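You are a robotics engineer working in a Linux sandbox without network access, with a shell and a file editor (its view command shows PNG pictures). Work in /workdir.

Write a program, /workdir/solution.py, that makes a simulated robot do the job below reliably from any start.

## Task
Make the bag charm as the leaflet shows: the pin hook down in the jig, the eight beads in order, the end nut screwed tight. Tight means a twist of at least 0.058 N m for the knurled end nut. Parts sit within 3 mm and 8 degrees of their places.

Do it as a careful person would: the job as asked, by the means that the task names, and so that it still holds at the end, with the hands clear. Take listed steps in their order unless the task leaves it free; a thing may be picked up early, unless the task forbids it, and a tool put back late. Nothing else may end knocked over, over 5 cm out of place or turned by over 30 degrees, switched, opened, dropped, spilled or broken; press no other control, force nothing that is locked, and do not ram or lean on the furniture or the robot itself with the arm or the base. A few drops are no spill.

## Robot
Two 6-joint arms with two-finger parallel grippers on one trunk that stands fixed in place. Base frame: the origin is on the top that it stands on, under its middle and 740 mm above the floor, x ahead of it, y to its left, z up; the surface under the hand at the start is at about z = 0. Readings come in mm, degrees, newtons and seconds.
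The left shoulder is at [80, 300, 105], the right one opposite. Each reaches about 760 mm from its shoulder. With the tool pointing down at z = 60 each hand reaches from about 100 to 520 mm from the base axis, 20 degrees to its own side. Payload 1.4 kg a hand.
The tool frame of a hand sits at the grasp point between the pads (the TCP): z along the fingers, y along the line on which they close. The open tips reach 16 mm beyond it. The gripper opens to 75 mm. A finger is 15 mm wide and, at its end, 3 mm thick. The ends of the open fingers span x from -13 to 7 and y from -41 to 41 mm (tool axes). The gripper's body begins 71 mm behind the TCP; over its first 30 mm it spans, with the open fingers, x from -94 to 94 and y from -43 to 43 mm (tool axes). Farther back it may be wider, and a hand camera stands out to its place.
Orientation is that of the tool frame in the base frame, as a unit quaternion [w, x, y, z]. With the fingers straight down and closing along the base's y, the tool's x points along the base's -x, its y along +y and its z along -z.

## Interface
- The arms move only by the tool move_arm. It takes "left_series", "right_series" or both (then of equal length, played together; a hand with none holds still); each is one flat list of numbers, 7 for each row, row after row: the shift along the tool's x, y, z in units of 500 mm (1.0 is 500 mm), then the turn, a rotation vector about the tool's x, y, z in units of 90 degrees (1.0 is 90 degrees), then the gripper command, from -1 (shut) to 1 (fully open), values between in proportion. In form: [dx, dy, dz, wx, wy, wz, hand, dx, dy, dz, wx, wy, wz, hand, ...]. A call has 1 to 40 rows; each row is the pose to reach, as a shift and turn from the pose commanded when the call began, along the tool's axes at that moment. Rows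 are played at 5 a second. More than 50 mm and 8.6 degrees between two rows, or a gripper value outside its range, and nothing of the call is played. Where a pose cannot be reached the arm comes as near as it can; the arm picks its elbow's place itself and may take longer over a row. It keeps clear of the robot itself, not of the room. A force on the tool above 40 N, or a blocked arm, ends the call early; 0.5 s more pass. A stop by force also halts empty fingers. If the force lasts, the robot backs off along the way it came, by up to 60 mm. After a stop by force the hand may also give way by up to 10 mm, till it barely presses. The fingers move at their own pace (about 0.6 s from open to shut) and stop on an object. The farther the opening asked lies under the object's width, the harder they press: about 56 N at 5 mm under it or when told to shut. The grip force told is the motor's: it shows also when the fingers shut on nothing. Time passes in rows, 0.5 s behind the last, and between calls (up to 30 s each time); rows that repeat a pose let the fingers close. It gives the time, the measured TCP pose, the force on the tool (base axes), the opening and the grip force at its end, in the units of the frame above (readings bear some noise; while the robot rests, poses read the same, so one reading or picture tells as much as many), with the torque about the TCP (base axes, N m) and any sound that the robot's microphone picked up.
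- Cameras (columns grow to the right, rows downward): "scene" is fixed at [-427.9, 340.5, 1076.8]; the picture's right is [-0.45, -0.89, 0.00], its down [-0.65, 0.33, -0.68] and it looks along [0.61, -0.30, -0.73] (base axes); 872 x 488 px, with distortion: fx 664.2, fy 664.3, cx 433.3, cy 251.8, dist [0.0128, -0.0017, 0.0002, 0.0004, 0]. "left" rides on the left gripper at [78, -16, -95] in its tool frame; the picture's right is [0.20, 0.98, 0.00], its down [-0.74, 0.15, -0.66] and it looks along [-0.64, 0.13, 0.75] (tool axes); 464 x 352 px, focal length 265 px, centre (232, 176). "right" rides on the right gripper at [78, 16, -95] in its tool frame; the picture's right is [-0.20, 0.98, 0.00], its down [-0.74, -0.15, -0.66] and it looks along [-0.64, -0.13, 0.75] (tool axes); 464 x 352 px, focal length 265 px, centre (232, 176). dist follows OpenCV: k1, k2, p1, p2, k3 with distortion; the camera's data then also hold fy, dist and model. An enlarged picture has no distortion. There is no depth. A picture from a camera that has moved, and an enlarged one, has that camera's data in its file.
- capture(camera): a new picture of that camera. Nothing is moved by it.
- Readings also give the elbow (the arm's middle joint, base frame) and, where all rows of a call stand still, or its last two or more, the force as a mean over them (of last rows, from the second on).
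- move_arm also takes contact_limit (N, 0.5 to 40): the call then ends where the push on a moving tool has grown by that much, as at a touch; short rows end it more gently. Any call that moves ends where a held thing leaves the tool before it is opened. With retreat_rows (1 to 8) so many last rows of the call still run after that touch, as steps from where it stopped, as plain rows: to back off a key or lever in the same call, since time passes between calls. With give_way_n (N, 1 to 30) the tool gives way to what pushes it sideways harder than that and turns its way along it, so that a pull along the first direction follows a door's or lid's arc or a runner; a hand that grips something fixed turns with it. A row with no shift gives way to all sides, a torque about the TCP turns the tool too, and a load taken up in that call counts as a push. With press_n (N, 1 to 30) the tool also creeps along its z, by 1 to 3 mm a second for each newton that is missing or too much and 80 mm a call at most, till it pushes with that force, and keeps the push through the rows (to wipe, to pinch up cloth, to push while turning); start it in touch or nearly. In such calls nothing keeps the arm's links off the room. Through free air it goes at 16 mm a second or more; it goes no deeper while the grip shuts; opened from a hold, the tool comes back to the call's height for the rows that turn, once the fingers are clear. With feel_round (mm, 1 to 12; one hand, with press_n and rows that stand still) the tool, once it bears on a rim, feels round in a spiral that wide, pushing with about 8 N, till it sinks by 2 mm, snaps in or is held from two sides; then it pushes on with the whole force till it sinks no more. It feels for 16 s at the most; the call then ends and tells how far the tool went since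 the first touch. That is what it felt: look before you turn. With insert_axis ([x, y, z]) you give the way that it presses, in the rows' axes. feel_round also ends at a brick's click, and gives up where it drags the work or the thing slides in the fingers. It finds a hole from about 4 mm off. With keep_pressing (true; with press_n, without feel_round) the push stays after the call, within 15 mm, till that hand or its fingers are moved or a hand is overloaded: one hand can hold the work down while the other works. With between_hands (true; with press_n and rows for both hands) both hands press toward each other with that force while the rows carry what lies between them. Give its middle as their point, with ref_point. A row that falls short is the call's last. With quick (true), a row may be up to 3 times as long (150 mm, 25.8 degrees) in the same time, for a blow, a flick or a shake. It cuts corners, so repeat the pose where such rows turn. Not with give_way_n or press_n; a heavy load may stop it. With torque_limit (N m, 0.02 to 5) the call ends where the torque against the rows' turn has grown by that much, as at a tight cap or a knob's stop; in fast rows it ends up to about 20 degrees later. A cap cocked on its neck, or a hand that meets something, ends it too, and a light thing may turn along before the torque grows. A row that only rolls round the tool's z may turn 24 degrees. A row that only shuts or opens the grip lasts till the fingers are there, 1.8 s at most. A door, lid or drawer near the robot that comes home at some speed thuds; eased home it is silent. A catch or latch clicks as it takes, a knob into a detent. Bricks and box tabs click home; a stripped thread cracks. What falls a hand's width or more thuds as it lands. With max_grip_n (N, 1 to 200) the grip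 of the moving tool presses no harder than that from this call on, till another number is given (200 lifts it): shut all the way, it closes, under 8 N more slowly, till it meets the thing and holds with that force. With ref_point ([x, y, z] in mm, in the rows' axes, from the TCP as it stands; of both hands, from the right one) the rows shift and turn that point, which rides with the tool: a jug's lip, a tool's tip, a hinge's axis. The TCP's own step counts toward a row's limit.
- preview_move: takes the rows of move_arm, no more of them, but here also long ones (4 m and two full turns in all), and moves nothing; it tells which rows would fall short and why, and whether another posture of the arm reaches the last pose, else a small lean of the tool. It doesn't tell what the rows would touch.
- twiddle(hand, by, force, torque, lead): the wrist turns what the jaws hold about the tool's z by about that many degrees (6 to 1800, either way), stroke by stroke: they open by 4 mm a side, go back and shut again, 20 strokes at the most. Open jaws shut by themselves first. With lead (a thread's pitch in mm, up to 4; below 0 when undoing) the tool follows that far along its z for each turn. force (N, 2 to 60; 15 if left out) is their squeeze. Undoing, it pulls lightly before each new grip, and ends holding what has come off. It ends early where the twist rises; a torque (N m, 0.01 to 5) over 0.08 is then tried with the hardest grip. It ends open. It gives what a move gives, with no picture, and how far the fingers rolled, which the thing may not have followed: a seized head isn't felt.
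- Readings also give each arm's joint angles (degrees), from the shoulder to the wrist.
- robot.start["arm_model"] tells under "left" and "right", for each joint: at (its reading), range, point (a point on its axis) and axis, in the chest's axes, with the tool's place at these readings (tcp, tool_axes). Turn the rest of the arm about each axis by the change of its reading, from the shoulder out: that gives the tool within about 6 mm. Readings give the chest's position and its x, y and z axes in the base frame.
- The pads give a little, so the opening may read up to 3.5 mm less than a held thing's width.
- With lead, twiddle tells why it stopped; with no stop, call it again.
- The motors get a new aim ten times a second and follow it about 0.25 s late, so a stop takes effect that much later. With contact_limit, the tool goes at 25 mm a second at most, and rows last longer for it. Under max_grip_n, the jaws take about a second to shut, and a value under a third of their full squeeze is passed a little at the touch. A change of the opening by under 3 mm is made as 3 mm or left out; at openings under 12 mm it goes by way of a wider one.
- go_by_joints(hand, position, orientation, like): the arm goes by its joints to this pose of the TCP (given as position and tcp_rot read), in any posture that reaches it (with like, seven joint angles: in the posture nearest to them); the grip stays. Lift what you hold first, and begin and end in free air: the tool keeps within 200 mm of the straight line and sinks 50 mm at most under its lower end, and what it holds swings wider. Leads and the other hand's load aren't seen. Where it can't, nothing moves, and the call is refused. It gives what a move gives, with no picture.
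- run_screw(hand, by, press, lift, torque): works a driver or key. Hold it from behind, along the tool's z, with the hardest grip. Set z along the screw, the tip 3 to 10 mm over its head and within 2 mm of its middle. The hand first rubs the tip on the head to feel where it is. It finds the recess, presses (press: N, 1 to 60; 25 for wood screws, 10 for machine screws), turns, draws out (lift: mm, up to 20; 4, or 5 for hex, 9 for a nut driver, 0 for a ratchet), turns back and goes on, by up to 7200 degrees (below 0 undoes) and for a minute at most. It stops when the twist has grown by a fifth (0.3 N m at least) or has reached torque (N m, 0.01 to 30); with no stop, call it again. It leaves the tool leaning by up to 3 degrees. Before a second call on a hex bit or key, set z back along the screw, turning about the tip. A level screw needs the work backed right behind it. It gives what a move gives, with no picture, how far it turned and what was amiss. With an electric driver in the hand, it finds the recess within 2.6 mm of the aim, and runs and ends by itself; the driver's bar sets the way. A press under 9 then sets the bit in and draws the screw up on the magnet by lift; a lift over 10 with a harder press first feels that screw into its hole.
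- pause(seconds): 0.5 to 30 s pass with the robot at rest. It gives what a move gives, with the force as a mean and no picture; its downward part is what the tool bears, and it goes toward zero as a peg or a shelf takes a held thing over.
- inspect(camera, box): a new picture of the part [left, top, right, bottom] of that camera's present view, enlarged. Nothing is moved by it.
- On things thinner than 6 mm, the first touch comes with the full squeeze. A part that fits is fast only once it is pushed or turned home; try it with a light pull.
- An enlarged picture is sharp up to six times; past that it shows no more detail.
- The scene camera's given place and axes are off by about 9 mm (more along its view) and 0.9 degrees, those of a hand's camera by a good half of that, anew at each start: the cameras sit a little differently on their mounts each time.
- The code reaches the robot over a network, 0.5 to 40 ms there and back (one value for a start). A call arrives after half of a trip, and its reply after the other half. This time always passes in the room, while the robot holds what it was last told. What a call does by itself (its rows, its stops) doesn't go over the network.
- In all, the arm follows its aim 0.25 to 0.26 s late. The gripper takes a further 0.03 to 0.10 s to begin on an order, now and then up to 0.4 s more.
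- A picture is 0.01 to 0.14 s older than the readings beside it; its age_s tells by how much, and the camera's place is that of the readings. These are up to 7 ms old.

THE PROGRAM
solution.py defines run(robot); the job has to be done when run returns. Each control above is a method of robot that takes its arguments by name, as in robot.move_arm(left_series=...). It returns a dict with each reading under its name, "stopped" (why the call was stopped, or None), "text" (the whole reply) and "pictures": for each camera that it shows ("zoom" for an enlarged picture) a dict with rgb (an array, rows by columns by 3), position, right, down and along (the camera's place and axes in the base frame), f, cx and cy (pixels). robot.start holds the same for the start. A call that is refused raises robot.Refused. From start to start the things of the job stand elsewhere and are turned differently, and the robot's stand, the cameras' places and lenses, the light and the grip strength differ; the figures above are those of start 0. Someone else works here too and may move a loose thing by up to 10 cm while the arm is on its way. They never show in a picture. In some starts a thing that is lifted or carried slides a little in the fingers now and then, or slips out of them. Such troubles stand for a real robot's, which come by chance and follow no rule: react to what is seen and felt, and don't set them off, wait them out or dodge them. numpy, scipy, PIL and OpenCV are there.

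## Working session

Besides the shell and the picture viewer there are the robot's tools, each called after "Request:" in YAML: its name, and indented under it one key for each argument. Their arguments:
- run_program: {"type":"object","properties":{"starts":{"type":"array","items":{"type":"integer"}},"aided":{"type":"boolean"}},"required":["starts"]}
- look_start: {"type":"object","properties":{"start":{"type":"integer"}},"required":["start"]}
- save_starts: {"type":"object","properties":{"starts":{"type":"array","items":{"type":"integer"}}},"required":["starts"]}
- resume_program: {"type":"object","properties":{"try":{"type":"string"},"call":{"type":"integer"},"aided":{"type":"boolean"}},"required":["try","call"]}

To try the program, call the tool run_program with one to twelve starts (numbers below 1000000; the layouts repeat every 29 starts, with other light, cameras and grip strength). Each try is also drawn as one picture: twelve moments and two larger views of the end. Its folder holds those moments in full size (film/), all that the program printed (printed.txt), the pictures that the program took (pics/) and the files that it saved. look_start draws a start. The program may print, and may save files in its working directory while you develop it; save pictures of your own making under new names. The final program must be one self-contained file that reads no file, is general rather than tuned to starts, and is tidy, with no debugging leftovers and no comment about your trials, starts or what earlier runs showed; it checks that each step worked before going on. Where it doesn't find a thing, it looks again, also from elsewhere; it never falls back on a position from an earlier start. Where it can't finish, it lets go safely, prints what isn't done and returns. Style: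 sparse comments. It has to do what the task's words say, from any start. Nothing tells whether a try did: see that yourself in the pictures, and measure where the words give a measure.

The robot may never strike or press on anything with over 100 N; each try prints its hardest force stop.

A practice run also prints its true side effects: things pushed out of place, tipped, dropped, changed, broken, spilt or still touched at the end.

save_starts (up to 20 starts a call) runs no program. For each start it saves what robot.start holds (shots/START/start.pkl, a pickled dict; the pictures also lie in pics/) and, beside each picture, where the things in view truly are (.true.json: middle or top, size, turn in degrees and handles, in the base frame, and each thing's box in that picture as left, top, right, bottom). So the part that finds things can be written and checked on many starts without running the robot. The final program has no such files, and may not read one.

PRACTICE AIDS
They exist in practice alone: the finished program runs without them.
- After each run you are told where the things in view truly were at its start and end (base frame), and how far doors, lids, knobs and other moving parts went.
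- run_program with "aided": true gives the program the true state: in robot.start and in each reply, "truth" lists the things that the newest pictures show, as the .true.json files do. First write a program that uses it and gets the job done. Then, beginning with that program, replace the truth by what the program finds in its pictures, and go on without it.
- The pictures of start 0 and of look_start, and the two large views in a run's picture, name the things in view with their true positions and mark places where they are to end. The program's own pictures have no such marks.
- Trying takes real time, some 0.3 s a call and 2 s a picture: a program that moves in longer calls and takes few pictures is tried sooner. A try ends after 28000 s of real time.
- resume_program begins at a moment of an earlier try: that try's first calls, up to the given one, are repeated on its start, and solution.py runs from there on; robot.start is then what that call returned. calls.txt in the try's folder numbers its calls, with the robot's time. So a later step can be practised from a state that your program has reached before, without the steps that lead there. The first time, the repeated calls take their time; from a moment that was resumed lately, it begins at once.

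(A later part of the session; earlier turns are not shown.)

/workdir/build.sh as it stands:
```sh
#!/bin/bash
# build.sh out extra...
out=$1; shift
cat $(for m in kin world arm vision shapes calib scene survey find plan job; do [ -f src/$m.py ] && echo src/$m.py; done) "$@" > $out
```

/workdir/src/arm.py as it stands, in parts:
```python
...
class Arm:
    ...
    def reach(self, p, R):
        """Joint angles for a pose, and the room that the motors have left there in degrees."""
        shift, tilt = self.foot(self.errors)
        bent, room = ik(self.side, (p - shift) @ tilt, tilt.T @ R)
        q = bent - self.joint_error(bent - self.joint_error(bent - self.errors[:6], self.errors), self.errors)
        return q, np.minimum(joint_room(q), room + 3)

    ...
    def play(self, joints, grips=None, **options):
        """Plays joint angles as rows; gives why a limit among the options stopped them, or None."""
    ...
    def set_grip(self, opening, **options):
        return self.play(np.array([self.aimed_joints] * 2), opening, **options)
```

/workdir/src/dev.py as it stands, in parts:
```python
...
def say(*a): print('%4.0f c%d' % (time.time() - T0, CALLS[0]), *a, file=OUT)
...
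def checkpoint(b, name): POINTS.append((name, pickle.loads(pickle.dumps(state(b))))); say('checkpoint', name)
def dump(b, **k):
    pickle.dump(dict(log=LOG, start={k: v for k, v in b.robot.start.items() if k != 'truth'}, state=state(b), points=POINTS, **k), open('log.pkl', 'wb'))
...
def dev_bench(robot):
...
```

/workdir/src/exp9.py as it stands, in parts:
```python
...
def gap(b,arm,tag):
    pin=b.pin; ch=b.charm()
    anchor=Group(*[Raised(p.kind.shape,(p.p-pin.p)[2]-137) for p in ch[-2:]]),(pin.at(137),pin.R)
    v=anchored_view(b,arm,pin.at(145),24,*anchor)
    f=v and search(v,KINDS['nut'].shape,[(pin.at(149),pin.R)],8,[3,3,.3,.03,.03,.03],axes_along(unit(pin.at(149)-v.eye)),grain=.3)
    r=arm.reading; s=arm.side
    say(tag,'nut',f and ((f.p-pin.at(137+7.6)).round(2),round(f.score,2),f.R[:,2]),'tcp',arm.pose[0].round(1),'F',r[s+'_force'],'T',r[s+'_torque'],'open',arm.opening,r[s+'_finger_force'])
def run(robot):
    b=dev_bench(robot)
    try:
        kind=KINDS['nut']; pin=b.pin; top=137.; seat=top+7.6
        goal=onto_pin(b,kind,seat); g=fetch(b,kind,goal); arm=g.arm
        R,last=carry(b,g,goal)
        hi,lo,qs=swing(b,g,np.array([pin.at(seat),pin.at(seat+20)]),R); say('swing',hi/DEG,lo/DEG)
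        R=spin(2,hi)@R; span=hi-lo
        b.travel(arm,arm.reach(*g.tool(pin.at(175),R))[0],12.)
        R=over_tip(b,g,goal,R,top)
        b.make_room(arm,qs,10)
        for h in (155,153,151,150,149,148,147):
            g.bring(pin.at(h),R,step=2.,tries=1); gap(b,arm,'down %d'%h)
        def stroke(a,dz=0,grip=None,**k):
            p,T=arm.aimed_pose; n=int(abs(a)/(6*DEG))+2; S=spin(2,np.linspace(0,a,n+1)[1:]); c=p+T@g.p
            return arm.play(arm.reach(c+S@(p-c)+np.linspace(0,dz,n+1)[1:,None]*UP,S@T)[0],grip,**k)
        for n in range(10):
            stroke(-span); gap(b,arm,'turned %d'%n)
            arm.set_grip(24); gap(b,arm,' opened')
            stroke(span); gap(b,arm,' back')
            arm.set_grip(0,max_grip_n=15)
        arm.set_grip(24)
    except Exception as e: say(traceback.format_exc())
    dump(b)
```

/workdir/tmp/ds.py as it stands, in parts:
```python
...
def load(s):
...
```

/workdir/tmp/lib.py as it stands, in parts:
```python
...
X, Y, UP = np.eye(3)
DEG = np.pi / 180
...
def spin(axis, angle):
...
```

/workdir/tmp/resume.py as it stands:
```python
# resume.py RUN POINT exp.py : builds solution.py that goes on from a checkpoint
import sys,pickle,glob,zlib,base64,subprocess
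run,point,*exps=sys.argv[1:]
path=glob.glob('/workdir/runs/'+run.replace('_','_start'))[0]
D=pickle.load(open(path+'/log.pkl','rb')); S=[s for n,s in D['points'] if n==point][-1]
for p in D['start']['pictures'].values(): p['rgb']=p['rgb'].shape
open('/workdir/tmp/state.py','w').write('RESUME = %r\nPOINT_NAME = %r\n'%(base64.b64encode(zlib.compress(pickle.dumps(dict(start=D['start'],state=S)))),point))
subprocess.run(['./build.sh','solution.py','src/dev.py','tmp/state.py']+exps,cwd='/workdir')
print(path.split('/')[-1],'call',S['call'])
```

```bash
cd /workdir && cut -c1-230 runs/017_start27/out.txt | sed 's/array//g; s/np.float64//g' | tail -55
```

```text
 357 c491   hole_contrast(v0 nut@[356.4 -36.    7.6] z[ 0. -0.  1.] [ 0. -0.  1.]) -> 0.00
 357 c491  examine(nut@[356.1 -35.6   7.6] z[0. 0. 1.]) -> True
 360 c491  plan(nut@[356.4 -36.    7.6] z[ 0. -0.  1.]) -> grasp(left hp[ 0.2  0.  12.5] axis[-0.5   0.   -0.87] open31)
 376 c503  take(grasp(left hp[ 0.2  0.  12.5] axis[-0.5   0.   -0.87] open31)) -> None
 383 c505  carry(grasp(left hp[ 0.8 -0.2 12.4] axis[-0.5  -0.   -0.87] open31)) -> (arr,[283.47   2.7  178.12])
 383 c505 swing 55.0 -65.0
 393 c511   measure(grasp(left hp[ 0.8 -0.2 12.4] axis[-0.5  -0.   -0.87] open31) [283.47   2.7  184.02] 30 (,([283.47   2.7  180.02],arr))) -> ([285.77   3.51 198.95],arr)
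 397 c515   measure(grasp(left hp[-1.  -0.  14.1] axis[-0.47  0.03 -0.88] open31) [283.47   2.7  184.02] 30 (,([283.47   2.7  180.02],arr))) -> ([281.12   2.26 200.73],arr)
 400 c518   measure(grasp(left hp[ 0.6 -0.6 12.4] axis[-0.32 -0.05 -0.95] open31) [283.47   2.7  184.02] 30 (,([283.47   2.7  180.02],arr))) -> ([284.02   2.83 198.99],arr)
 404 c523   measure(grasp(left hp[ 0.  -0.7 12.9] axis[-0.5  -0.01 -0.87] open31) [283.47   2.7  184.02] 30 (,([283.47   2.7  180.02],arr))) -> ([284.24   3.61 198.72],arr)
 409 c528   measure(grasp(left hp[-0.6 -0.2 13.7] axis[-0.54  0.02 -0.84] open31) [283.47   2.7  184.02] 30 (,([283.47   2.7  180.02],arr))) -> ([283.15   2.51 199.31],arr)
 413 c533   measure(grasp(left hp[-0.3 -0.1 13.5] axis[-0.39 -0.07 -0.92] open31) [283.47   2.7  184.02] 30 (,([283.47   2.7  180.02],arr))) -> ([282.48   2.53 199.15],arr)
 417 c537   measure(grasp(left hp[ 0.3 -0.4 13.1] axis[-0.5  -0.01 -0.87] open31) [283.47   2.7  184.02] 30 (,([283.47   2.7  180.02],arr))) -> ([284.23   2.68 199.91],arr)
 417 c537  align(grasp(left hp[ 0.8 -0.2 12.4] axis[-0.5  -0.   -0.87] open31) [283.47   2.7  199.52] arr [283.47   2.7  184.02] 30 (,([283.47   2.7  180.02],arr))) -> arr
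 419 c540   measure(grasp(left hp[-0.3 -0.4 13. ] axis[-0.5   0.01 -0.87] open31) [283.47   2.7  184.02] 30 (,([283.47   2.7  180.02],arr))) -> ([284.09   2.86 192.85],arr)
 419 c540  align(grasp(left hp[-0.3 -0.4 13. ] axis[-0.5   0.01 -0.87] open31) [283.47   2.7  192.52] arr [283.47   2.7  184.02] 30 (,([283.47   2.7  180.02],arr))) -> arr
 421 c542 down 155 nut (([2.29, 0.28, 9.95]), (0.48), ([-0.02, -0.02,  1.  ])) tcp [276.6   1.8 200. ] F [0.2, 0.4, -0.6] T [0.02, 0.02, -0.03] open 14.2 21.1
 424 c544 down 153 nut (([0.57, 0.71, 7.06]), (0.49), ([-0.01, -0.03,  1.  ])) tcp [275.9   2.1 196.9] F [0.6, -2.7, 1.5] T [0.02, 0.04, 0.02] open 14.2 21.0
 428 c546 down 151 nut (([0.36, 0.18, 6.58]), (0.54), ([-0.01, -0.02,  1.  ])) tcp [276.5   2.1 196.1] F [0.0, 0.6, -0.8] T [0.02, 0.02, 0.01] open 14.2 21.0
 432 c548 down 150 nut (([-0.54, -0.32,  4.32]), (0.57), ([-0.01, -0.  ,  1.  ])) tcp [276.5   1.1 193.8] F [0.6, -4.8, 5.3] T [0.1, 0.06, -0.03] open 14.2 21.6
 436 c550 down 149 nut (([-0.3 , -0.24,  4.51]), (0.52), ([-0.01, -0.01,  1.  ])) tcp [275.4   0.6 193.6] F [-0.3, 1.0, -2.1] T [-0.06, 0.01, -0.01] open 14.2 20.6
 441 c552 down 148 nut (([-0.39, -0.28,  4.09]), (0.62), ([-0., -0.,  1.])) tcp [276.7   1.9 193.5] F [0.9, -4.8, 7.6] T [0.03, 0.13, 0.03] open 14.2 21.2
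 448 c554 down 147 nut (([-0.55, -0.33,  4.29]), (0.59), ([-0.  , -0.01,  1.  ])) tcp [276.1   0.5 193. ] F [0.1, 0.1, 3.3] T [-0.06, 0.1, -0.02] open 14.2 20.8
 470 c556 turned 0 nut (([0.16, 0.45, 3.9 ]), (0.55), ([-0.01,  0.  ,  1.  ])) tcp [283.9   9.4 192.3] F [-3.2, 2.2, -1.7] T [-0.01, 0.03, 0.04] open 14.2 21.3
 473 c558  opened nut (([0.28, 0.31, 3.87]), (0.62), ([-0., -0.,  1.])) tcp [285.1  10.2 192.5] F [-1.9, 1.3, -0.9] T [-0.03, 0.04, 0.0] open 24.4 0.1
 476 c560  back nut (([-0.89, -0.28,  4.32]), (0.63), ([-0.01,  0.  ,  1.  ])) tcp [276.3   3.4 190.7] F [-1.1, 4.6, -3.2] T [-0.02, -0.01, -0.04] open 24.4 0.0
 501 c563 turned 1 nut (([ 0.12, -0.06,  4.09]), (0.47), ([0.01, 0.03, 1.  ])) tcp [285.9  12.1 190.2] F [-1.3, 1.2, -0.5] T [-0.03, 0.0, 0.01] open 14.2 9.1
 504 c565  opened nut (([0.43, 0.61, 4.06]), (0.58), ([0.  , 0.02, 1.  ])) tcp [285.6  11.7 190.4] F [-1.3, 2.1, -0.8] T [0.02, 0.01, 0.01] open 24.4 0.0
 507 c567  back nut (([-0.39,  0.06,  3.69]), (0.69), ([0.  , 0.02, 1.  ])) tcp [275.9   3.6 190.8] F [-1.4, 4.6, -3.2] T [-0.02, 0.04, -0.05] open 24.4 0.1
 534 c570 turned 2 nut (([0.4 , 0.74, 4.01]), (0.49), ([-0.  ,  0.02,  1.  ])) tcp [285.5  11.8 190.6] F [3.1, -2.8, 1.0] T [0.0, 0.06, 0.02] open 14.5 10.9
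 537 c572  opened nut (([0.42, 0.36, 3.78]), (0.57), ([0.  , 0.02, 1.  ])) tcp [285.8  11.9 190.6] F [-0.6, -0.3, -0.8] T [0.0, 0.02, 0.02] open 23.5 0.0
 540 c574  back nut (([-0.57, -0.13,  3.66]), (0.65), ([-0.  ,  0.01,  1.  ])) tcp [275.9   3.  191.3] F [-0.2, 3.9, -3.0] T [-0.02, 0.01, -0.05] open 23.5 0.0
 567 c577 turned 3 nut (([0.3 , 0.46, 3.52]), (0.47), ([0.  , 0.03, 1.  ])) tcp [285.7  12.  190.4] F [2.0, -2.1, 0.3] T [0.01, 0.08, 0.05] open 14.5 9.6
 570 c579  opened nut (([0.48, 0.9 , 3.58]), (0.6), ([0.  , 0.02, 1.  ])) tcp [285.9  12.  190.4] F [-0.7, -0.1, -1.0] T [0.03, 0.01, 0.0] open 23.5 0.1
 573 c581  back nut (([-0.7 , -0.1 ,  3.22]), (0.64), ([0.  , 0.02, 1.  ])) tcp [275.7   3.2 191.2] F [-0.4, 4.2, -3.6] T [0.02, 0.02, -0.07] open 23.5 0.0
 596 c584 turned 4 nut (([0.77, 0.75, 3.35]), (0.47), ([-0.  ,  0.02,  1.  ])) tcp [285.8  11.7 191.2] F [3.6, -2.5, 3.9] T [0.06, 0.15, 0.06] open 14.2 11.9
 599 c586  opened nut (([0.75, 0.8 , 3.4 ]), (0.59), ([0.  , 0.01, 1.  ])) tcp [286.5  11.8 191.2] F [-3.8, 0.4, -1.0] T [0.02, 0.01, -0.01] open 24.1 0.0
 602 c588  back nut (([-0.54, -0.42,  2.98]), (0.65), ([0.  , 0.01, 1.  ])) tcp [276.8   3.2 191.3] F [-0.9, 4.9, -4.1] T [0.02, -0.09, -0.05] open 24.1 0.0
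 626 c591 turned 5 nut (([0.63, 0.78, 3.34]), (0.49), ([0.  , 0.03, 1.  ])) tcp [285.5  12.1 190.5] F [0.2, -1.3, 0.2] T [0.01, 0.09, 0.05] open 14.5 12.1
 629 c593  opened nut (([0.69, 0.87, 3.33]), (0.59), ([0.  , 0.02, 1.  ])) tcp [286.   11.9 190.6] F [-1.2, 0.4, -1.7] T [0.0, 0.01, -0.01] open 23.5 0.0
 632 c595  back nut (([-0.5 , -0.38,  2.69]), (0.66), ([0.01, 0.02, 1.  ])) tcp [276.    3.4 191.4] F [-0.5, 3.9, -2.6] T [0.02, -0.04, -0.06] open 23.5 0.0
 655 c598 turned 6 nut (([0.64, 0.82, 3.15]), (0.52), ([0.  , 0.02, 1.  ])) tcp [285.7  11.9 190.7] F [-4.6, 3.0, -0.6] T [0.05, -0.03, 0.06] open 14.5 9.6
 657 c600  opened nut (([0.8 , 0.8 , 2.99]), (0.61), ([0.  , 0.02, 1.  ])) tcp [285.8  11.9 191. ] F [-0.7, 0.7, -1.4] T [0.02, 0.02, 0.02] open 23.5 0.1
 661 c602  back nut (([-0.71, -0.5 ,  2.73]), (0.66), ([0.  , 0.02, 1.  ])) tcp [275.8   3.2 190.4] F [-1.3, 3.2, -3.3] T [-0.05, 0.01, -0.04] open 23.5 0.1
 684 c605 turned 7 nut (([0.41, 0.43, 3.01]), (0.47), ([0.01, 0.03, 1.  ])) tcp [285.7  11.8 190.7] F [0.1, -1.5, 1.8] T [0.05, 0.04, 0.06] open 14.2 12.6
 687 c607  opened nut (([0.84, 0.92, 2.86]), (0.62), ([0.  , 0.01, 1.  ])) tcp [287.   10.6 191.6] F [-1.6, 0.9, -1.6] T [0.03, -0.02, 0.01] open 24.1 0.1
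 689 c609  back nut (([-0.59, -0.5 ,  2.45]), (0.65), ([0.  , 0.02, 1.  ])) tcp [276.2   3.8 190.9] F [-1.4, 4.1, -3.2] T [0.0, -0.04, -0.03] open 24.1 0.1
 711 c612 turned 8 nut (([0.74, 0.99, 2.89]), (0.52), ([-0.  ,  0.02,  1.  ])) tcp [285.3  12.2 190.8] F [-3.3, 1.1, -0.9] T [0.04, -0.01, 0.05] open 14.5 12.0
 713 c614  opened nut (([0.86, 1.05, 2.76]), (0.63), ([-0.  ,  0.02,  1.  ])) tcp [286.6  11.4 190.9] F [-2.0, 1.9, -1.8] T [0.03, -0.02, 0.04] open 23.5 0.0
 716 c616  back nut (([-0.67, -0.54,  2.34]), (0.64), ([-0.  ,  0.02,  1.  ])) tcp [276.3   3.8 191.3] F [-0.5, 5.4, -3.5] T [0.02, 0.05, -0.04] open 23.5 0.1
 739 c619 turned 9 nut (([0.74, 1.14, 2.82]), (0.51), ([-0.  ,  0.03,  1.  ])) tcp [285.4  12.5 190.3] F [-5.4, 3.6, -0.1] T [0.01, -0.01, 0.07] open 14.5 12.7
 742 c621  opened nut (([0.93, 1.1 , 2.67]), (0.62), ([0.  , 0.01, 1.  ])) tcp [285.9  11.7 191.8] F [-2.2, 0.3, -1.1] T [0.0, -0.03, 0.0] open 24.4 0.0
 745 c623  back nut (([-0.85, -0.61,  2.24]), (0.63), ([-0.  ,  0.02,  1.  ])) tcp [275.9   3.4 190.9] F [-1.4, 4.0, -3.0] T [-0.03, 0.0, -0.04] open 24.4 0.1
```

```bash
cd /workdir && export OMP_NUM_THREADS=1 OPENBLAS_NUM_THREADS=1; cat > tmp/zoomv.py <<'E'
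import sys,pickle,glob,cv2,numpy as np
ims=[]
for a in sys.argv[1:]:
    if '_' in a: L=pickle.load(open(glob.glob('/workdir/runs/'+a.replace('_','_start'))[0]+'/log.pkl','rb'))['log']; continue
    e=L[int(a)]; k=3; im=cv2.resize(cv2.imdecode(e['png'],1)[...,::-1],None,fx=k,fy=k,interpolation=cv2.INTER_CUBIC); s=''
    for uv,score,_ in e['marks'].values():
        for u in (uv*k).astype(int): im[u[1]:u[1]+2,u[0]:u[0]+2]=(0,255,0)
        s+=' %.2f'%score
    c=uv.mean(0)*k; r=int(np.ptp(uv,axis=0).max()*k*.75)
    im=cv2.resize(cv2.getRectSubPix(im,(2*r,2*r),(float(c[0]),float(c[1]))),(340,340),interpolation=cv2.INTER_AREA)
    cv2.putText(im,'%d %s%s'%(e['n'],e['side'][0],s),(2,12),0,.45,(0,255,255),1); ims.append(im)
while len(ims)%4: ims.append(ims[0]*0)
cv2.imwrite('/workdir/tmp/o.png',np.vstack([np.hstack(ims[i:i+4]) for i in range(0,len(ims),4)]))
E
python tmp/zoomv.py 017_27 0 2 3 4 5 6 10 50
```

```text
(no output)
```

View /workdir/tmp/o.png

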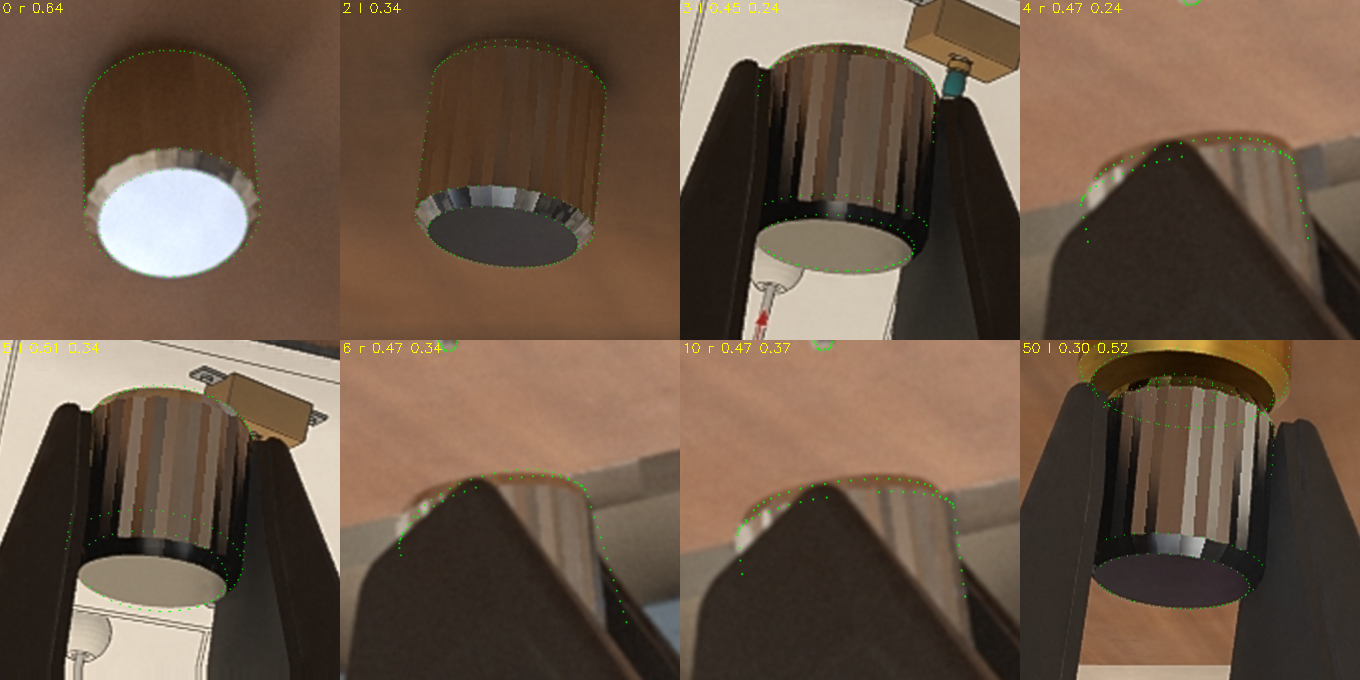

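```bash
cd /workdir && export OMP_NUM_THREADS=1 OPENBLAS_NUM_THREADS=1 && sed -i "s/S=\[s for n,s in D\['points'\] if n==point\]\[-1\]/S=D['state'] if point=='end' else [s for n,s in D['points'] if n==point][-1]/" tmp/resume.py && python - <<'E'
s=open('src/exp9.py').read()
head=s[:s.index('def run(robot)')]
open('src/exp10.py','w').write(head+'''def run(robot):
    b=dev_bench(robot)
    try:
        arm=b.arms['left']; gp=np.array([-.3,-.4,13.]); span=120*DEG
        def stroke(a,dz=0,grip=None,**k):
            p,T=arm.aimed_pose; n=int(abs(a)/(8.3*DEG))+1; S=spin(2,np.linspace(0,a,n+1)[1:]); c=p+T@gp
            return arm.play(arm.reach(c+S@(p-c)+np.linspace(0,dz,n+1)[1:,None]*UP,S@T)[0],grip,**k)
        for n in range(19):
            checkpoint(b,'s%d'%n)
            arm.set_grip(0,max_grip_n=15)
            stroke(-span); gap(b,arm,'turned %d'%n)
            arm.set_grip(24)
            stroke(span,-.05); gap(b,arm,' back')
    except Exception as e: say(traceback.format_exc())
    dump(b)
''')
E
python tmp/resume.py 017_27 end src/exp10.py; tail -1 runs/017_start27/calls.txt
```

```text
017_start27 call 625
625 724.3 s move_arm
```

```bash
cd /workdir && wc -l src/*.py solution.py
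```

```text
   161 src/arm.py
   125 src/calib.py
   100 src/dev.py
    37 src/devlib.py
    48 src/exp1.py
    29 src/exp10.py
    23 src/exp2.py
    37 src/exp3.py
    24 src/exp4.py
    26 src/exp5.py
    24 src/exp6.py
    16 src/exp7.py
    25 src/exp8.py
    38 src/exp9.py
   249 src/find.py
   281 src/job.py
   146 src/kin.py
    91 src/kin0.py
   157 src/plan.py
   259 src/scene.py
   280 src/shapes.py
   126 src/survey.py
   269 src/vision.py
    82 src/world.py
  2266 solution.py
  4919 total
```

```bash
cd /workdir && cat src/job.py src/exp9.py src/exp10.py
```

```text
# ---------------------------------------------------------------- handling

GRIP = 25
SLOT = Raised(JIG, -JIG_TOP)


def across(v, direction):
    return v - (v @ direction) * direction


def refit(bench, part, views):
    """Corrects a resting part's pose by the close-ups taken on the way to it."""
    kind, view = part.kind, views[-1]
    fit = search(view, kind.shape, [part.pose], 8 / len(views), [4, 4, 4, 0.03, 0.03, 0.03])
    if fit is None or fit.score < 0.2:
        raise Trouble(f"the {kind.name} part is not where it was")
    if len(views) == 1 and kind is not PIN:
        part.p, part.R = settle(bench, view, kind, fit.pose)
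    else:
        fit = Fit(views, kind.shape, fit.pose, [2, 2, 0.4, 0.01, 0.01, 0.02], prior=part.pose)
        part.p, part.R = fit.p, fit.R if kind is PIN else part.R


def take(bench, grasp):
    arm, part = grasp.arm, grasp.part
    p, R = grasp.tool(*part.pose)
    bench.travel(arm, arm.reach(p - LIFT * R[:, 2], R)[0], grip=grasp.opening)
    views = []
    for back in (15, 0):
        views.append(bench.close_up(arm, *((part.at(15), 50) if part.kind is PIN else (part.p, 24))))
        refit(bench, part, views)
        p, R = grasp.tool(*part.pose)
        arm.go(p - back * R[:, 2], R)
    grasp.note(*part.pose)
    arm.set_grip(0, max_grip_n=GRIP)
    bench.remove(part)
    arm.shift(LIFT * UP)
    check_held(grasp)


def check_held(grasp):
    if not -4.5 < grasp.arm.opening - grasp.width < 2.5:
        raise Trouble(f"the {grasp.part.kind.name} part is not in the fingers")


def release(bench, grasp, pose):
    arm, part = grasp.arm, grasp.part
    arm.set_grip(grasp.width + 10)
    arm.load, (part.p, part.R) = arm.load[:0], pose
    bench.add(part)
    arm.shift(-RETREAT * arm.pose[1][:, 2])


def carry(bench, grasp, goal):
    """Takes the held part to the first place of its goal; gives the axes and the last place."""
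    found = goal(grasp)
    if found is None:
        raise Trouble(f"the {grasp.part.kind.name} part sits badly in the fingers")
    _, R, first, last = found
    grasp.arm.shift(max(0.0, (first - grasp.held()[0])[2]) * UP * (norm((first - grasp.held()[0])[:2]) < 20))
    bench.travel(grasp.arm, grasp.arm.reach(*grasp.tool(first, R))[0], 15.0)
    check_held(grasp)
    return R, last


def watches(bench, arm, target):
    eye, axes = arm.camera_pose(arm.joints)
    return (norm(target - eye) < 400 and angle_between(target - eye, axes[:, 2]) < 30 * DEG
            and bench.sight(eye, target, [bench.other(arm)], bench.charm(), 12.0) > 0.05)


def anchored_view(bench, camera, middle, radius, shape, pose):
    """A close-up, slid so that a thing at rest shows where it is known to be; None if that is not seen."""
    view = bench.close_up(camera, middle, radius)
    spread = [8, 8, 3, 0.003, 0.003, 0.003] if shape is SLOT else [8, 8, 0.1, 0.003, 0.003, 0.02]
    fit = search(view, shape, [pose], 10, spread, axes_along(unit(pose[0] - view.eye)), grain=0.3)
    if fit is None or fit.score < 0.25:
        return None
    view.slide(pose[0] - fit.p)
    return view


def spot_held(view, grasp, shape, pose):
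    """Fits the held part near a pose; it may have slid and swung between the pads."""
    closing = grasp.arm.pose[1][:, 1]
    for reach, swings in ((7, [0]), (12, np.arange(-32, 33, 8))):
        poses = [(pose[0], turn(swing * DEG * closing) @ pose[1]) for swing in swings]
        fit = search(view, shape, poses, reach, [5, 5, 5, 0.08, 0.08, 0.08], grain=0.3, count=4)
        if fit and fit.score > 0.45:
            break
    return fit if fit and fit.score > 0.27 else None


def measure(bench, grasp, middle, radius, anchor):
    """Sees the held part beside an anchor at rest from two sides, and notes its pose."""
    arm, observer, kind = grasp.arm, bench.other(grasp.arm), grasp.part.kind
    shape, pose = SHANK if kind is PIN else kind.shape, grasp.held()
    views, rays, tried = [], [], []

    def merit(way):
        aside = np.max([np.abs(np.sin(bearing(way) - bearing(ray))) for ray in rays] or [0], 0)
        return 3 * np.minimum(aside, 0.85) - 2 * np.abs(way[:, 2] - 0.3) - sum(8 * np.maximum(way @ t - 0.85, 0) for t in tried)

    check_held(grasp)
    for attempt in range(6):
        camera = observer if attempt else arm
        if attempt > 1:
            bench.look(observer, middle, merit, (240, 300), bench.charm(), 12.0)
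        elif attempt and not watches(bench, observer, middle):
            continue
        tried.append(unit(camera.camera_pose(camera.joints)[0] - middle))
        view = anchored_view(bench, camera, middle, radius, *anchor)
        fit = view and spot_held(view, grasp, shape, pose)
        if not fit:
            continue
        pose = fit.pose
        views.append(view)
        rays.append(unit(view.eye - fit.p))
        if any(abs(np.sin(bearing(ray) - bearing(rays[-1]))) > 0.55 for ray in rays):
            flat = [np.eye(3) - np.outer(ray, ray) for ray in rays]
            p = np.linalg.solve(sum(flat), sum(P @ view.eye for P, view in zip(flat, views)))
            pose = Fit(views, shape, (p, fit.R), [2, 2, 2, 0.03, 0.03, 0.03], reach=0.9).pose
            pose = (pose[0], rolled(views, pose).R) if kind is PIN else pose
            grasp.note(*pose)
            return pose
    raise Trouble(f"the held {kind.name} part was not seen from two sides")


def beside_pin(bench, grasp):
    """Whether a camera shows the pin running past the held bead and not into it."""
    kind, (p, R) = grasp.part.kind, grasp.held()
    below = rod(-kind.height / 2 - 22, -kind.height / 2 - 2, 0.5)
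    for arm in bench.arms.values():
        if arm is grasp.arm or watches(bench, arm, p):
            view = bench.close_up(arm, p - 10 * UP, 36)
            bead = spot_held(view, grasp, kind.shape, (p, R))
            wire = bead and search(view, below, [(bead.p, bench.pin.R)], 16, [5, 5, 5, 0.03, 0.03, 0.03], grain=0.3)
            if wire and wire.score > 0.5 and abs((wire.p - bead.p) @ unit(np.cross(UP, view.eye - p))) > 6:
                return True
    return False


def squared(kind, held, R):
    """The axes that a held part is to take: R, or for a round one the nearest with that axis."""
    if kind.square or kind is PIN:
        return R
    return turn(np.cross(held[:, 2], R[:, 2])) @ held


def align(bench, grasp, goal, place, R, *what):
    """Brings the held part to a pose beside an anchor, by sight; gives its axes."""
    kind, off = grasp.part.kind, np.inf
    for attempt in range(7):
        R = squared(kind, grasp.held()[1], R)
        if norm(rotvec(R @ grasp.held()[1].T)) > 12 * DEG:
            R = carry(bench, grasp, goal)[0]
        grasp.bring(place, R)
        p, axes = measure(bench, grasp, *what)
        off = norm(across(p - place, R[:, 2])) + 0.25 * norm(rotvec(axes @ squared(kind, axes, R).T)) / DEG
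        if off < 1.0 + 0.2 * attempt and abs((p - place) @ R[:, 2]) < 2:
            return squared(kind, axes, R)
    raise Trouble(f"the {kind.name} part stays {off:.1f} mm off its line")


def lower(grasp, places, R, step=3.0):
    """Takes the held part down through the places; tells whether nothing was in its way."""
    for place in places:
        grasp.bring(place, R, step=step, tries=1)
        if (grasp.held()[0] - place)[2] > 3.5:
            return False
    return True


def confirm(bench, anchor, part):
    """The pose in which a part on the jig shows beside an anchor, or None."""
    middle, tried = part.p + (15 * UP if part.kind is PIN else 0), []
    shape = SHANK if part.kind is PIN else part.kind.shape
    for attempt, arm in enumerate([*bench.arms.values()] + [nearest_arm(bench, middle)] * 2):
        if attempt > 1:
            bench.look(arm, middle, lambda way: slanting(tried)(way) - 2 * way[:, 2], (240, 300), bench.charm(), 15.0)
        elif not watches(bench, arm, middle):
            continue
        tried.append(unit(arm.camera_pose(arm.joints)[0] - middle))
        view = anchored_view(bench, arm, middle, 36, *anchor)
        fit = view and search(view, shape, [part.pose], 3, [1, 1, 0.1, 0.02, 0.02, 0.02], axes_along(tried[-1]), grain=0.3)
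        if fit and fit.score > 0.25 and norm(fit.p - part.p) < 2:
            return fit.pose
    return None


# ----------------------------------------------------------------- the job

def locate(bench, kind):
    """A loose part of this kind, just seen from near."""
    near = None
    for _ in range(4):
        loose = [part for part in bench.parts if part.kind is kind and not part.placed]
        part = max(loose, key=lambda part: abs(part.R[2, 2])) if loose and near is None else find_part(bench, kind, near)
        if examine(bench, part):
            return part
        near = part.p
        bench.remove(part)
    raise Trouble(f"a {kind.name} part was not found")


def fetch(bench, kind, goal):
    """Picks a part up so that it can reach its goal; an awkward one is first put down anew."""
    for _ in range(5):
        if kind is PIN:
            find_pin(bench)
        part = bench.pin if kind is PIN else locate(bench, kind)
        grasp = plan(bench, part, goal)
        if grasp:
            take(bench, grasp)
            return grasp
        staging = onto_table(bench, part)
        grasp = plan(bench, part, staging, by_ends=True)
        if grasp is None:
            raise Trouble(f"the {kind.name} part cannot be reached")
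        take(bench, grasp)
        R, place = carry(bench, grasp, staging)
        grasp.bring(place, R)
        release(bench, grasp, (place, R))
    raise Trouble(f"the {kind.name} part could not be set right")


def stand_pin(bench):
    goal = into_jig(bench)
    grasp = fetch(bench, PIN, goal)
    R, seat = carry(bench, grasp, goal)
    anchor = SLOT, (seat, bench.jig[1])
    for _ in range(4):
        R = align(bench, grasp, goal, seat + (5 - HOOK_END) * UP, R, seat + 18 * UP, 36, anchor)
        if lower(grasp, seat + np.array([[22], [15], [8], [-0.5]]) * UP, R):
            grasp.part.placed = True
            release(bench, grasp, (seat, R))
            if not confirm(bench, anchor, bench.pin):
                raise Trouble("the pin does not stand in the slot")
            return
    raise Trouble("the hook does not go into the slot")


def bare_pin(bench, top):
    """The pin's upper end as an anchor, down to the beads that reach up to top."""
    shapes = [POINT] + [rod(max(top - PIN_TIP, -40), -10, 0.5)] * (top < PIN_TIP - 12)
    shapes += [Raised(part.kind.shape, (part.p - bench.pin.p)[2] - PIN_TIP) for part in bench.charm()[-1:] if top > PIN_TIP - 20]
    return Group(*shapes), (bench.pin.at(PIN_TIP), bench.pin.R)


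def over_tip(bench, grasp, goal, R, top):
    """Lines the held part up just over the pin's tip; gives its axes."""
    pin, half = bench.pin, grasp.part.kind.height / 2
    for gap in (12, 5):
        R = align(bench, grasp, goal, pin.at(PIN_TIP + gap + half), R, pin.at(PIN_TIP + 4), 30, bare_pin(bench, top))
    return R


def thread(bench, kind):
    pin, charm = bench.pin, bench.charm()
    top = COLLAR + sum(part.kind.height for part in charm[1:])
    seat = top + kind.height / 2
    goal = onto_pin(bench, kind, seat + 1)
    grasp = fetch(bench, kind, goal)
    R, last = carry(bench, grasp, goal)
    through = PIN_TIP - 8 - kind.height / 2
    for _ in range(4):
        R = over_tip(bench, grasp, goal, R, top)
        if lower(grasp, [pin.at(PIN_TIP + kind.height / 2 - 6), pin.at(through)], R) and not beside_pin(bench, grasp):
            break
        grasp.arm.shift(pin.at(PIN_TIP + 15 + kind.height / 2)[2] * UP - grasp.held()[0][2] * UP)
    else:
        raise Trouble(f"the {kind.name} bead does not go on the pin")
    grasp.part.placed = True
    bench.make_room(grasp.arm, grasp.arm.reach(*grasp.tool(np.linspace(pin.at(through), last, 4), R))[0], 8)
    grasp.bring(last, R, step=6.0, tries=1)
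    release(bench, grasp, (pin.at(seat), R))
    below = (SLOT, (pin.p, bench.jig[1])) if len(charm) == 1 else (charm[-1].kind.shape, charm[-1].pose)
    if not confirm(bench, below, grasp.part):
        raise Trouble(f"the {kind.name} bead is not in its place")
trace_calls('examine','hole_contrast','plan','take','carry','measure','align')
def swing(bench,grasp,places,R):
    angles=np.arange(-150,151,5)*DEG
    q,room=grasp.arm.reach(*grasp.tool(places[:,None],spin(2,angles)@R))
    good=((room>5)&(bench.clearance(grasp.arm,q,grasp.width+12,[bench.other(grasp.arm)])>1.5)).all(0)
    lab=ndimage.label(good)[0]; a=angles[lab==lab[30]]
    return a[-1],a[0],q[0,lab==lab[30]]
def gap(b,arm,tag):
    pin=b.pin; ch=b.charm()
    anchor=Group(*[Raised(p.kind.shape,(p.p-pin.p)[2]-137) for p in ch[-2:]]),(pin.at(137),pin.R)
    v=anchored_view(b,arm,pin.at(145),24,*anchor)
    f=v and search(v,KINDS['nut'].shape,[(pin.at(149),pin.R)],8,[3,3,.3,.03,.03,.03],axes_along(unit(pin.at(149)-v.eye)),grain=.3)
    r=arm.reading; s=arm.side
    say(tag,'nut',f and ((f.p-pin.at(137+7.6)).round(2),round(f.score,2),f.R[:,2]),'tcp',arm.pose[0].round(1),'F',r[s+'_force'],'T',r[s+'_torque'],'open',arm.opening,r[s+'_finger_force'])
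def run(robot):
    b=dev_bench(robot)
    try:
        kind=KINDS['nut']; pin=b.pin; top=137.; seat=top+7.6
        goal=onto_pin(b,kind,seat); g=fetch(b,kind,goal); arm=g.arm
        R,last=carry(b,g,goal)
        hi,lo,qs=swing(b,g,np.array([pin.at(seat),pin.at(seat+20)]),R); say('swing',hi/DEG,lo/DEG)
        R=spin(2,hi)@R; span=hi-lo
        b.travel(arm,arm.reach(*g.tool(pin.at(175),R))[0],12.)
        R=over_tip(b,g,goal,R,top)
        b.make_room(arm,qs,10)
        for h in (155,153,151,150,149,148,147):
            g.bring(pin.at(h),R,step=2.,tries=1); gap(b,arm,'down %d'%h)
        def stroke(a,dz=0,grip=None,**k):
            p,T=arm.aimed_pose; n=int(abs(a)/(6*DEG))+2; S=spin(2,np.linspace(0,a,n+1)[1:]); c=p+T@g.p
            return arm.play(arm.reach(c+S@(p-c)+np.linspace(0,dz,n+1)[1:,None]*UP,S@T)[0],grip,**k)
        for n in range(10):
            stroke(-span); gap(b,arm,'turned %d'%n)
            arm.set_grip(24); gap(b,arm,' opened')
            stroke(span); gap(b,arm,' back')
            arm.set_grip(0,max_grip_n=15)
        arm.set_grip(24)
    except Exception as e: say(traceback.format_exc())
    dump(b)
trace_calls('examine','hole_contrast','plan','take','carry','measure','align')
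def swing(bench,grasp,places,R):
    angles=np.arange(-150,151,5)*DEG
    q,room=grasp.arm.reach(*grasp.tool(places[:,None],spin(2,angles)@R))
    good=((room>5)&(bench.clearance(grasp.arm,q,grasp.width+12,[bench.other(grasp.arm)])>1.5)).all(0)
    lab=ndimage.label(good)[0]; a=angles[lab==lab[30]]
    return a[-1],a[0],q[0,lab==lab[30]]
def gap(b,arm,tag):
    pin=b.pin; ch=b.charm()
    anchor=Group(*[Raised(p.kind.shape,(p.p-pin.p)[2]-137) for p in ch[-2:]]),(pin.at(137),pin.R)
    v=anchored_view(b,arm,pin.at(145),24,*anchor)
    f=v and search(v,KINDS['nut'].shape,[(pin.at(149),pin.R)],8,[3,3,.3,.03,.03,.03],axes_along(unit(pin.at(149)-v.eye)),grain=.3)
    r=arm.reading; s=arm.side
    say(tag,'nut',f and ((f.p-pin.at(137+7.6)).round(2),round(f.score,2),f.R[:,2]),'tcp',arm.pose[0].round(1),'F',r[s+'_force'],'T',r[s+'_torque'],'open',arm.opening,r[s+'_finger_force'])
def run(robot):
    b=dev_bench(robot)
    try:
        arm=b.arms['left']; gp=np.array([-.3,-.4,13.]); span=120*DEG
        def stroke(a,dz=0,grip=None,**k):
            p,T=arm.aimed_pose; n=int(abs(a)/(8.3*DEG))+1; S=spin(2,np.linspace(0,a,n+1)[1:]); c=p+T@gp
            return arm.play(arm.reach(c+S@(p-c)+np.linspace(0,dz,n+1)[1:,None]*UP,S@T)[0],grip,**k)
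        for n in range(19):
            checkpoint(b,'s%d'%n)
            arm.set_grip(0,max_grip_n=15)
            stroke(-span); gap(b,arm,'turned %d'%n)
            arm.set_grip(24)
            stroke(span,-.05); gap(b,arm,' back')
    except Exception as e: say(traceback.format_exc())
    dump(b)
```

Request:
resume_program:
  try: "017_start27"
  call: 625

```text
start 27: the program ran to its end; ended at 851 s after 74 calls; force stops 0; side effects: bc nut is still touched; picture: runs/018_start27/film.png
truly, at the start (base frame, mm): charm pin middle [409.0, -98.0, 22.0], turned -8.0 degrees; gold disc bead middle [138.0, -37.0, 5.0], turned 92.0 degrees; teal barrel bead middle [490.0, 158.0, 10.0], turned -73.0 degrees; white round bead middle [109.0, 106.0, 9.0], turned -151.0 degrees; large orange bead middle [484.0, 6.0, 12.0], turned -174.0 degrees; white round bead middle [194.0, -55.0, 9.0], turned 120.0 degrees; purple cube bead middle [355.0, 15.0, 9.0], turned -107.0 degrees; teal barrel bead middle [420.0, 41.0, 10.0], turned -1.0 degrees; gold disc bead middle [198.0, -197.0, 5.0], turned 96.0 degrees; knurled end nut middle [353.0, -38.0, 8.0], turned -115.0 degrees; green cube bead middle [335.0, 245.0, 19.0], turned -90.0 degrees; pink round bead middle [335.0, -190.0, 19.0], turned -90.0 degrees; bead board middle [305.0, 190.0, 8.0], turned -90.0 degrees; bead board middle [305.0, -190.0, 8.0], turned -90.0 degrees; black barrel bead middle [275.0, 190.0, 20.0], turned -90.0 degrees; pin rest middle [409.0, -101.0, 13.0], turned -98.0 degrees
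truly, at the end (base frame, mm): charm pin middle [282.0, 8.0, 93.0], turned 90.0 degrees; gold disc bead middle [281.0, 3.0, 42.0], turned -166.0 degrees; teal barrel bead middle [281.0, 4.0, 56.0], turned -45.0 degrees; white round bead middle [282.0, 11.0, 116.0], turned 167.0 degrees; large orange bead middle [282.0, 8.0, 96.0], turned 164.0 degrees; white round bead middle [282.0, 6.0, 75.0], turned 62.0 degrees; purple cube bead middle [284.0, 12.0, 133.0], turned -95.0 degrees; teal barrel bead middle [283.0, 14.0, 152.0], turned -80.0 degrees; gold disc bead middle [284.0, 16.0, 166.0], turned 62.0 degrees; knurled end nut middle [285.0, 17.0, 178.0], turned -14.0 degrees; pin rest middle [409.0, -101.0, 13.0], turned -98.0 degrees; pink round bead middle [335.0, -190.0, 19.0], turned -90.0 degrees; black barrel bead middle [275.0, 190.0, 20.0], turned -90.0 degrees; bead board middle [305.0, -190.0, 8.0], turned -90.0 degrees; bead board middle [305.0, 190.0, 8.0], turned -90.0 degrees; green cube bead middle [335.0, 245.0, 19.0], turned -90.0 degrees
```

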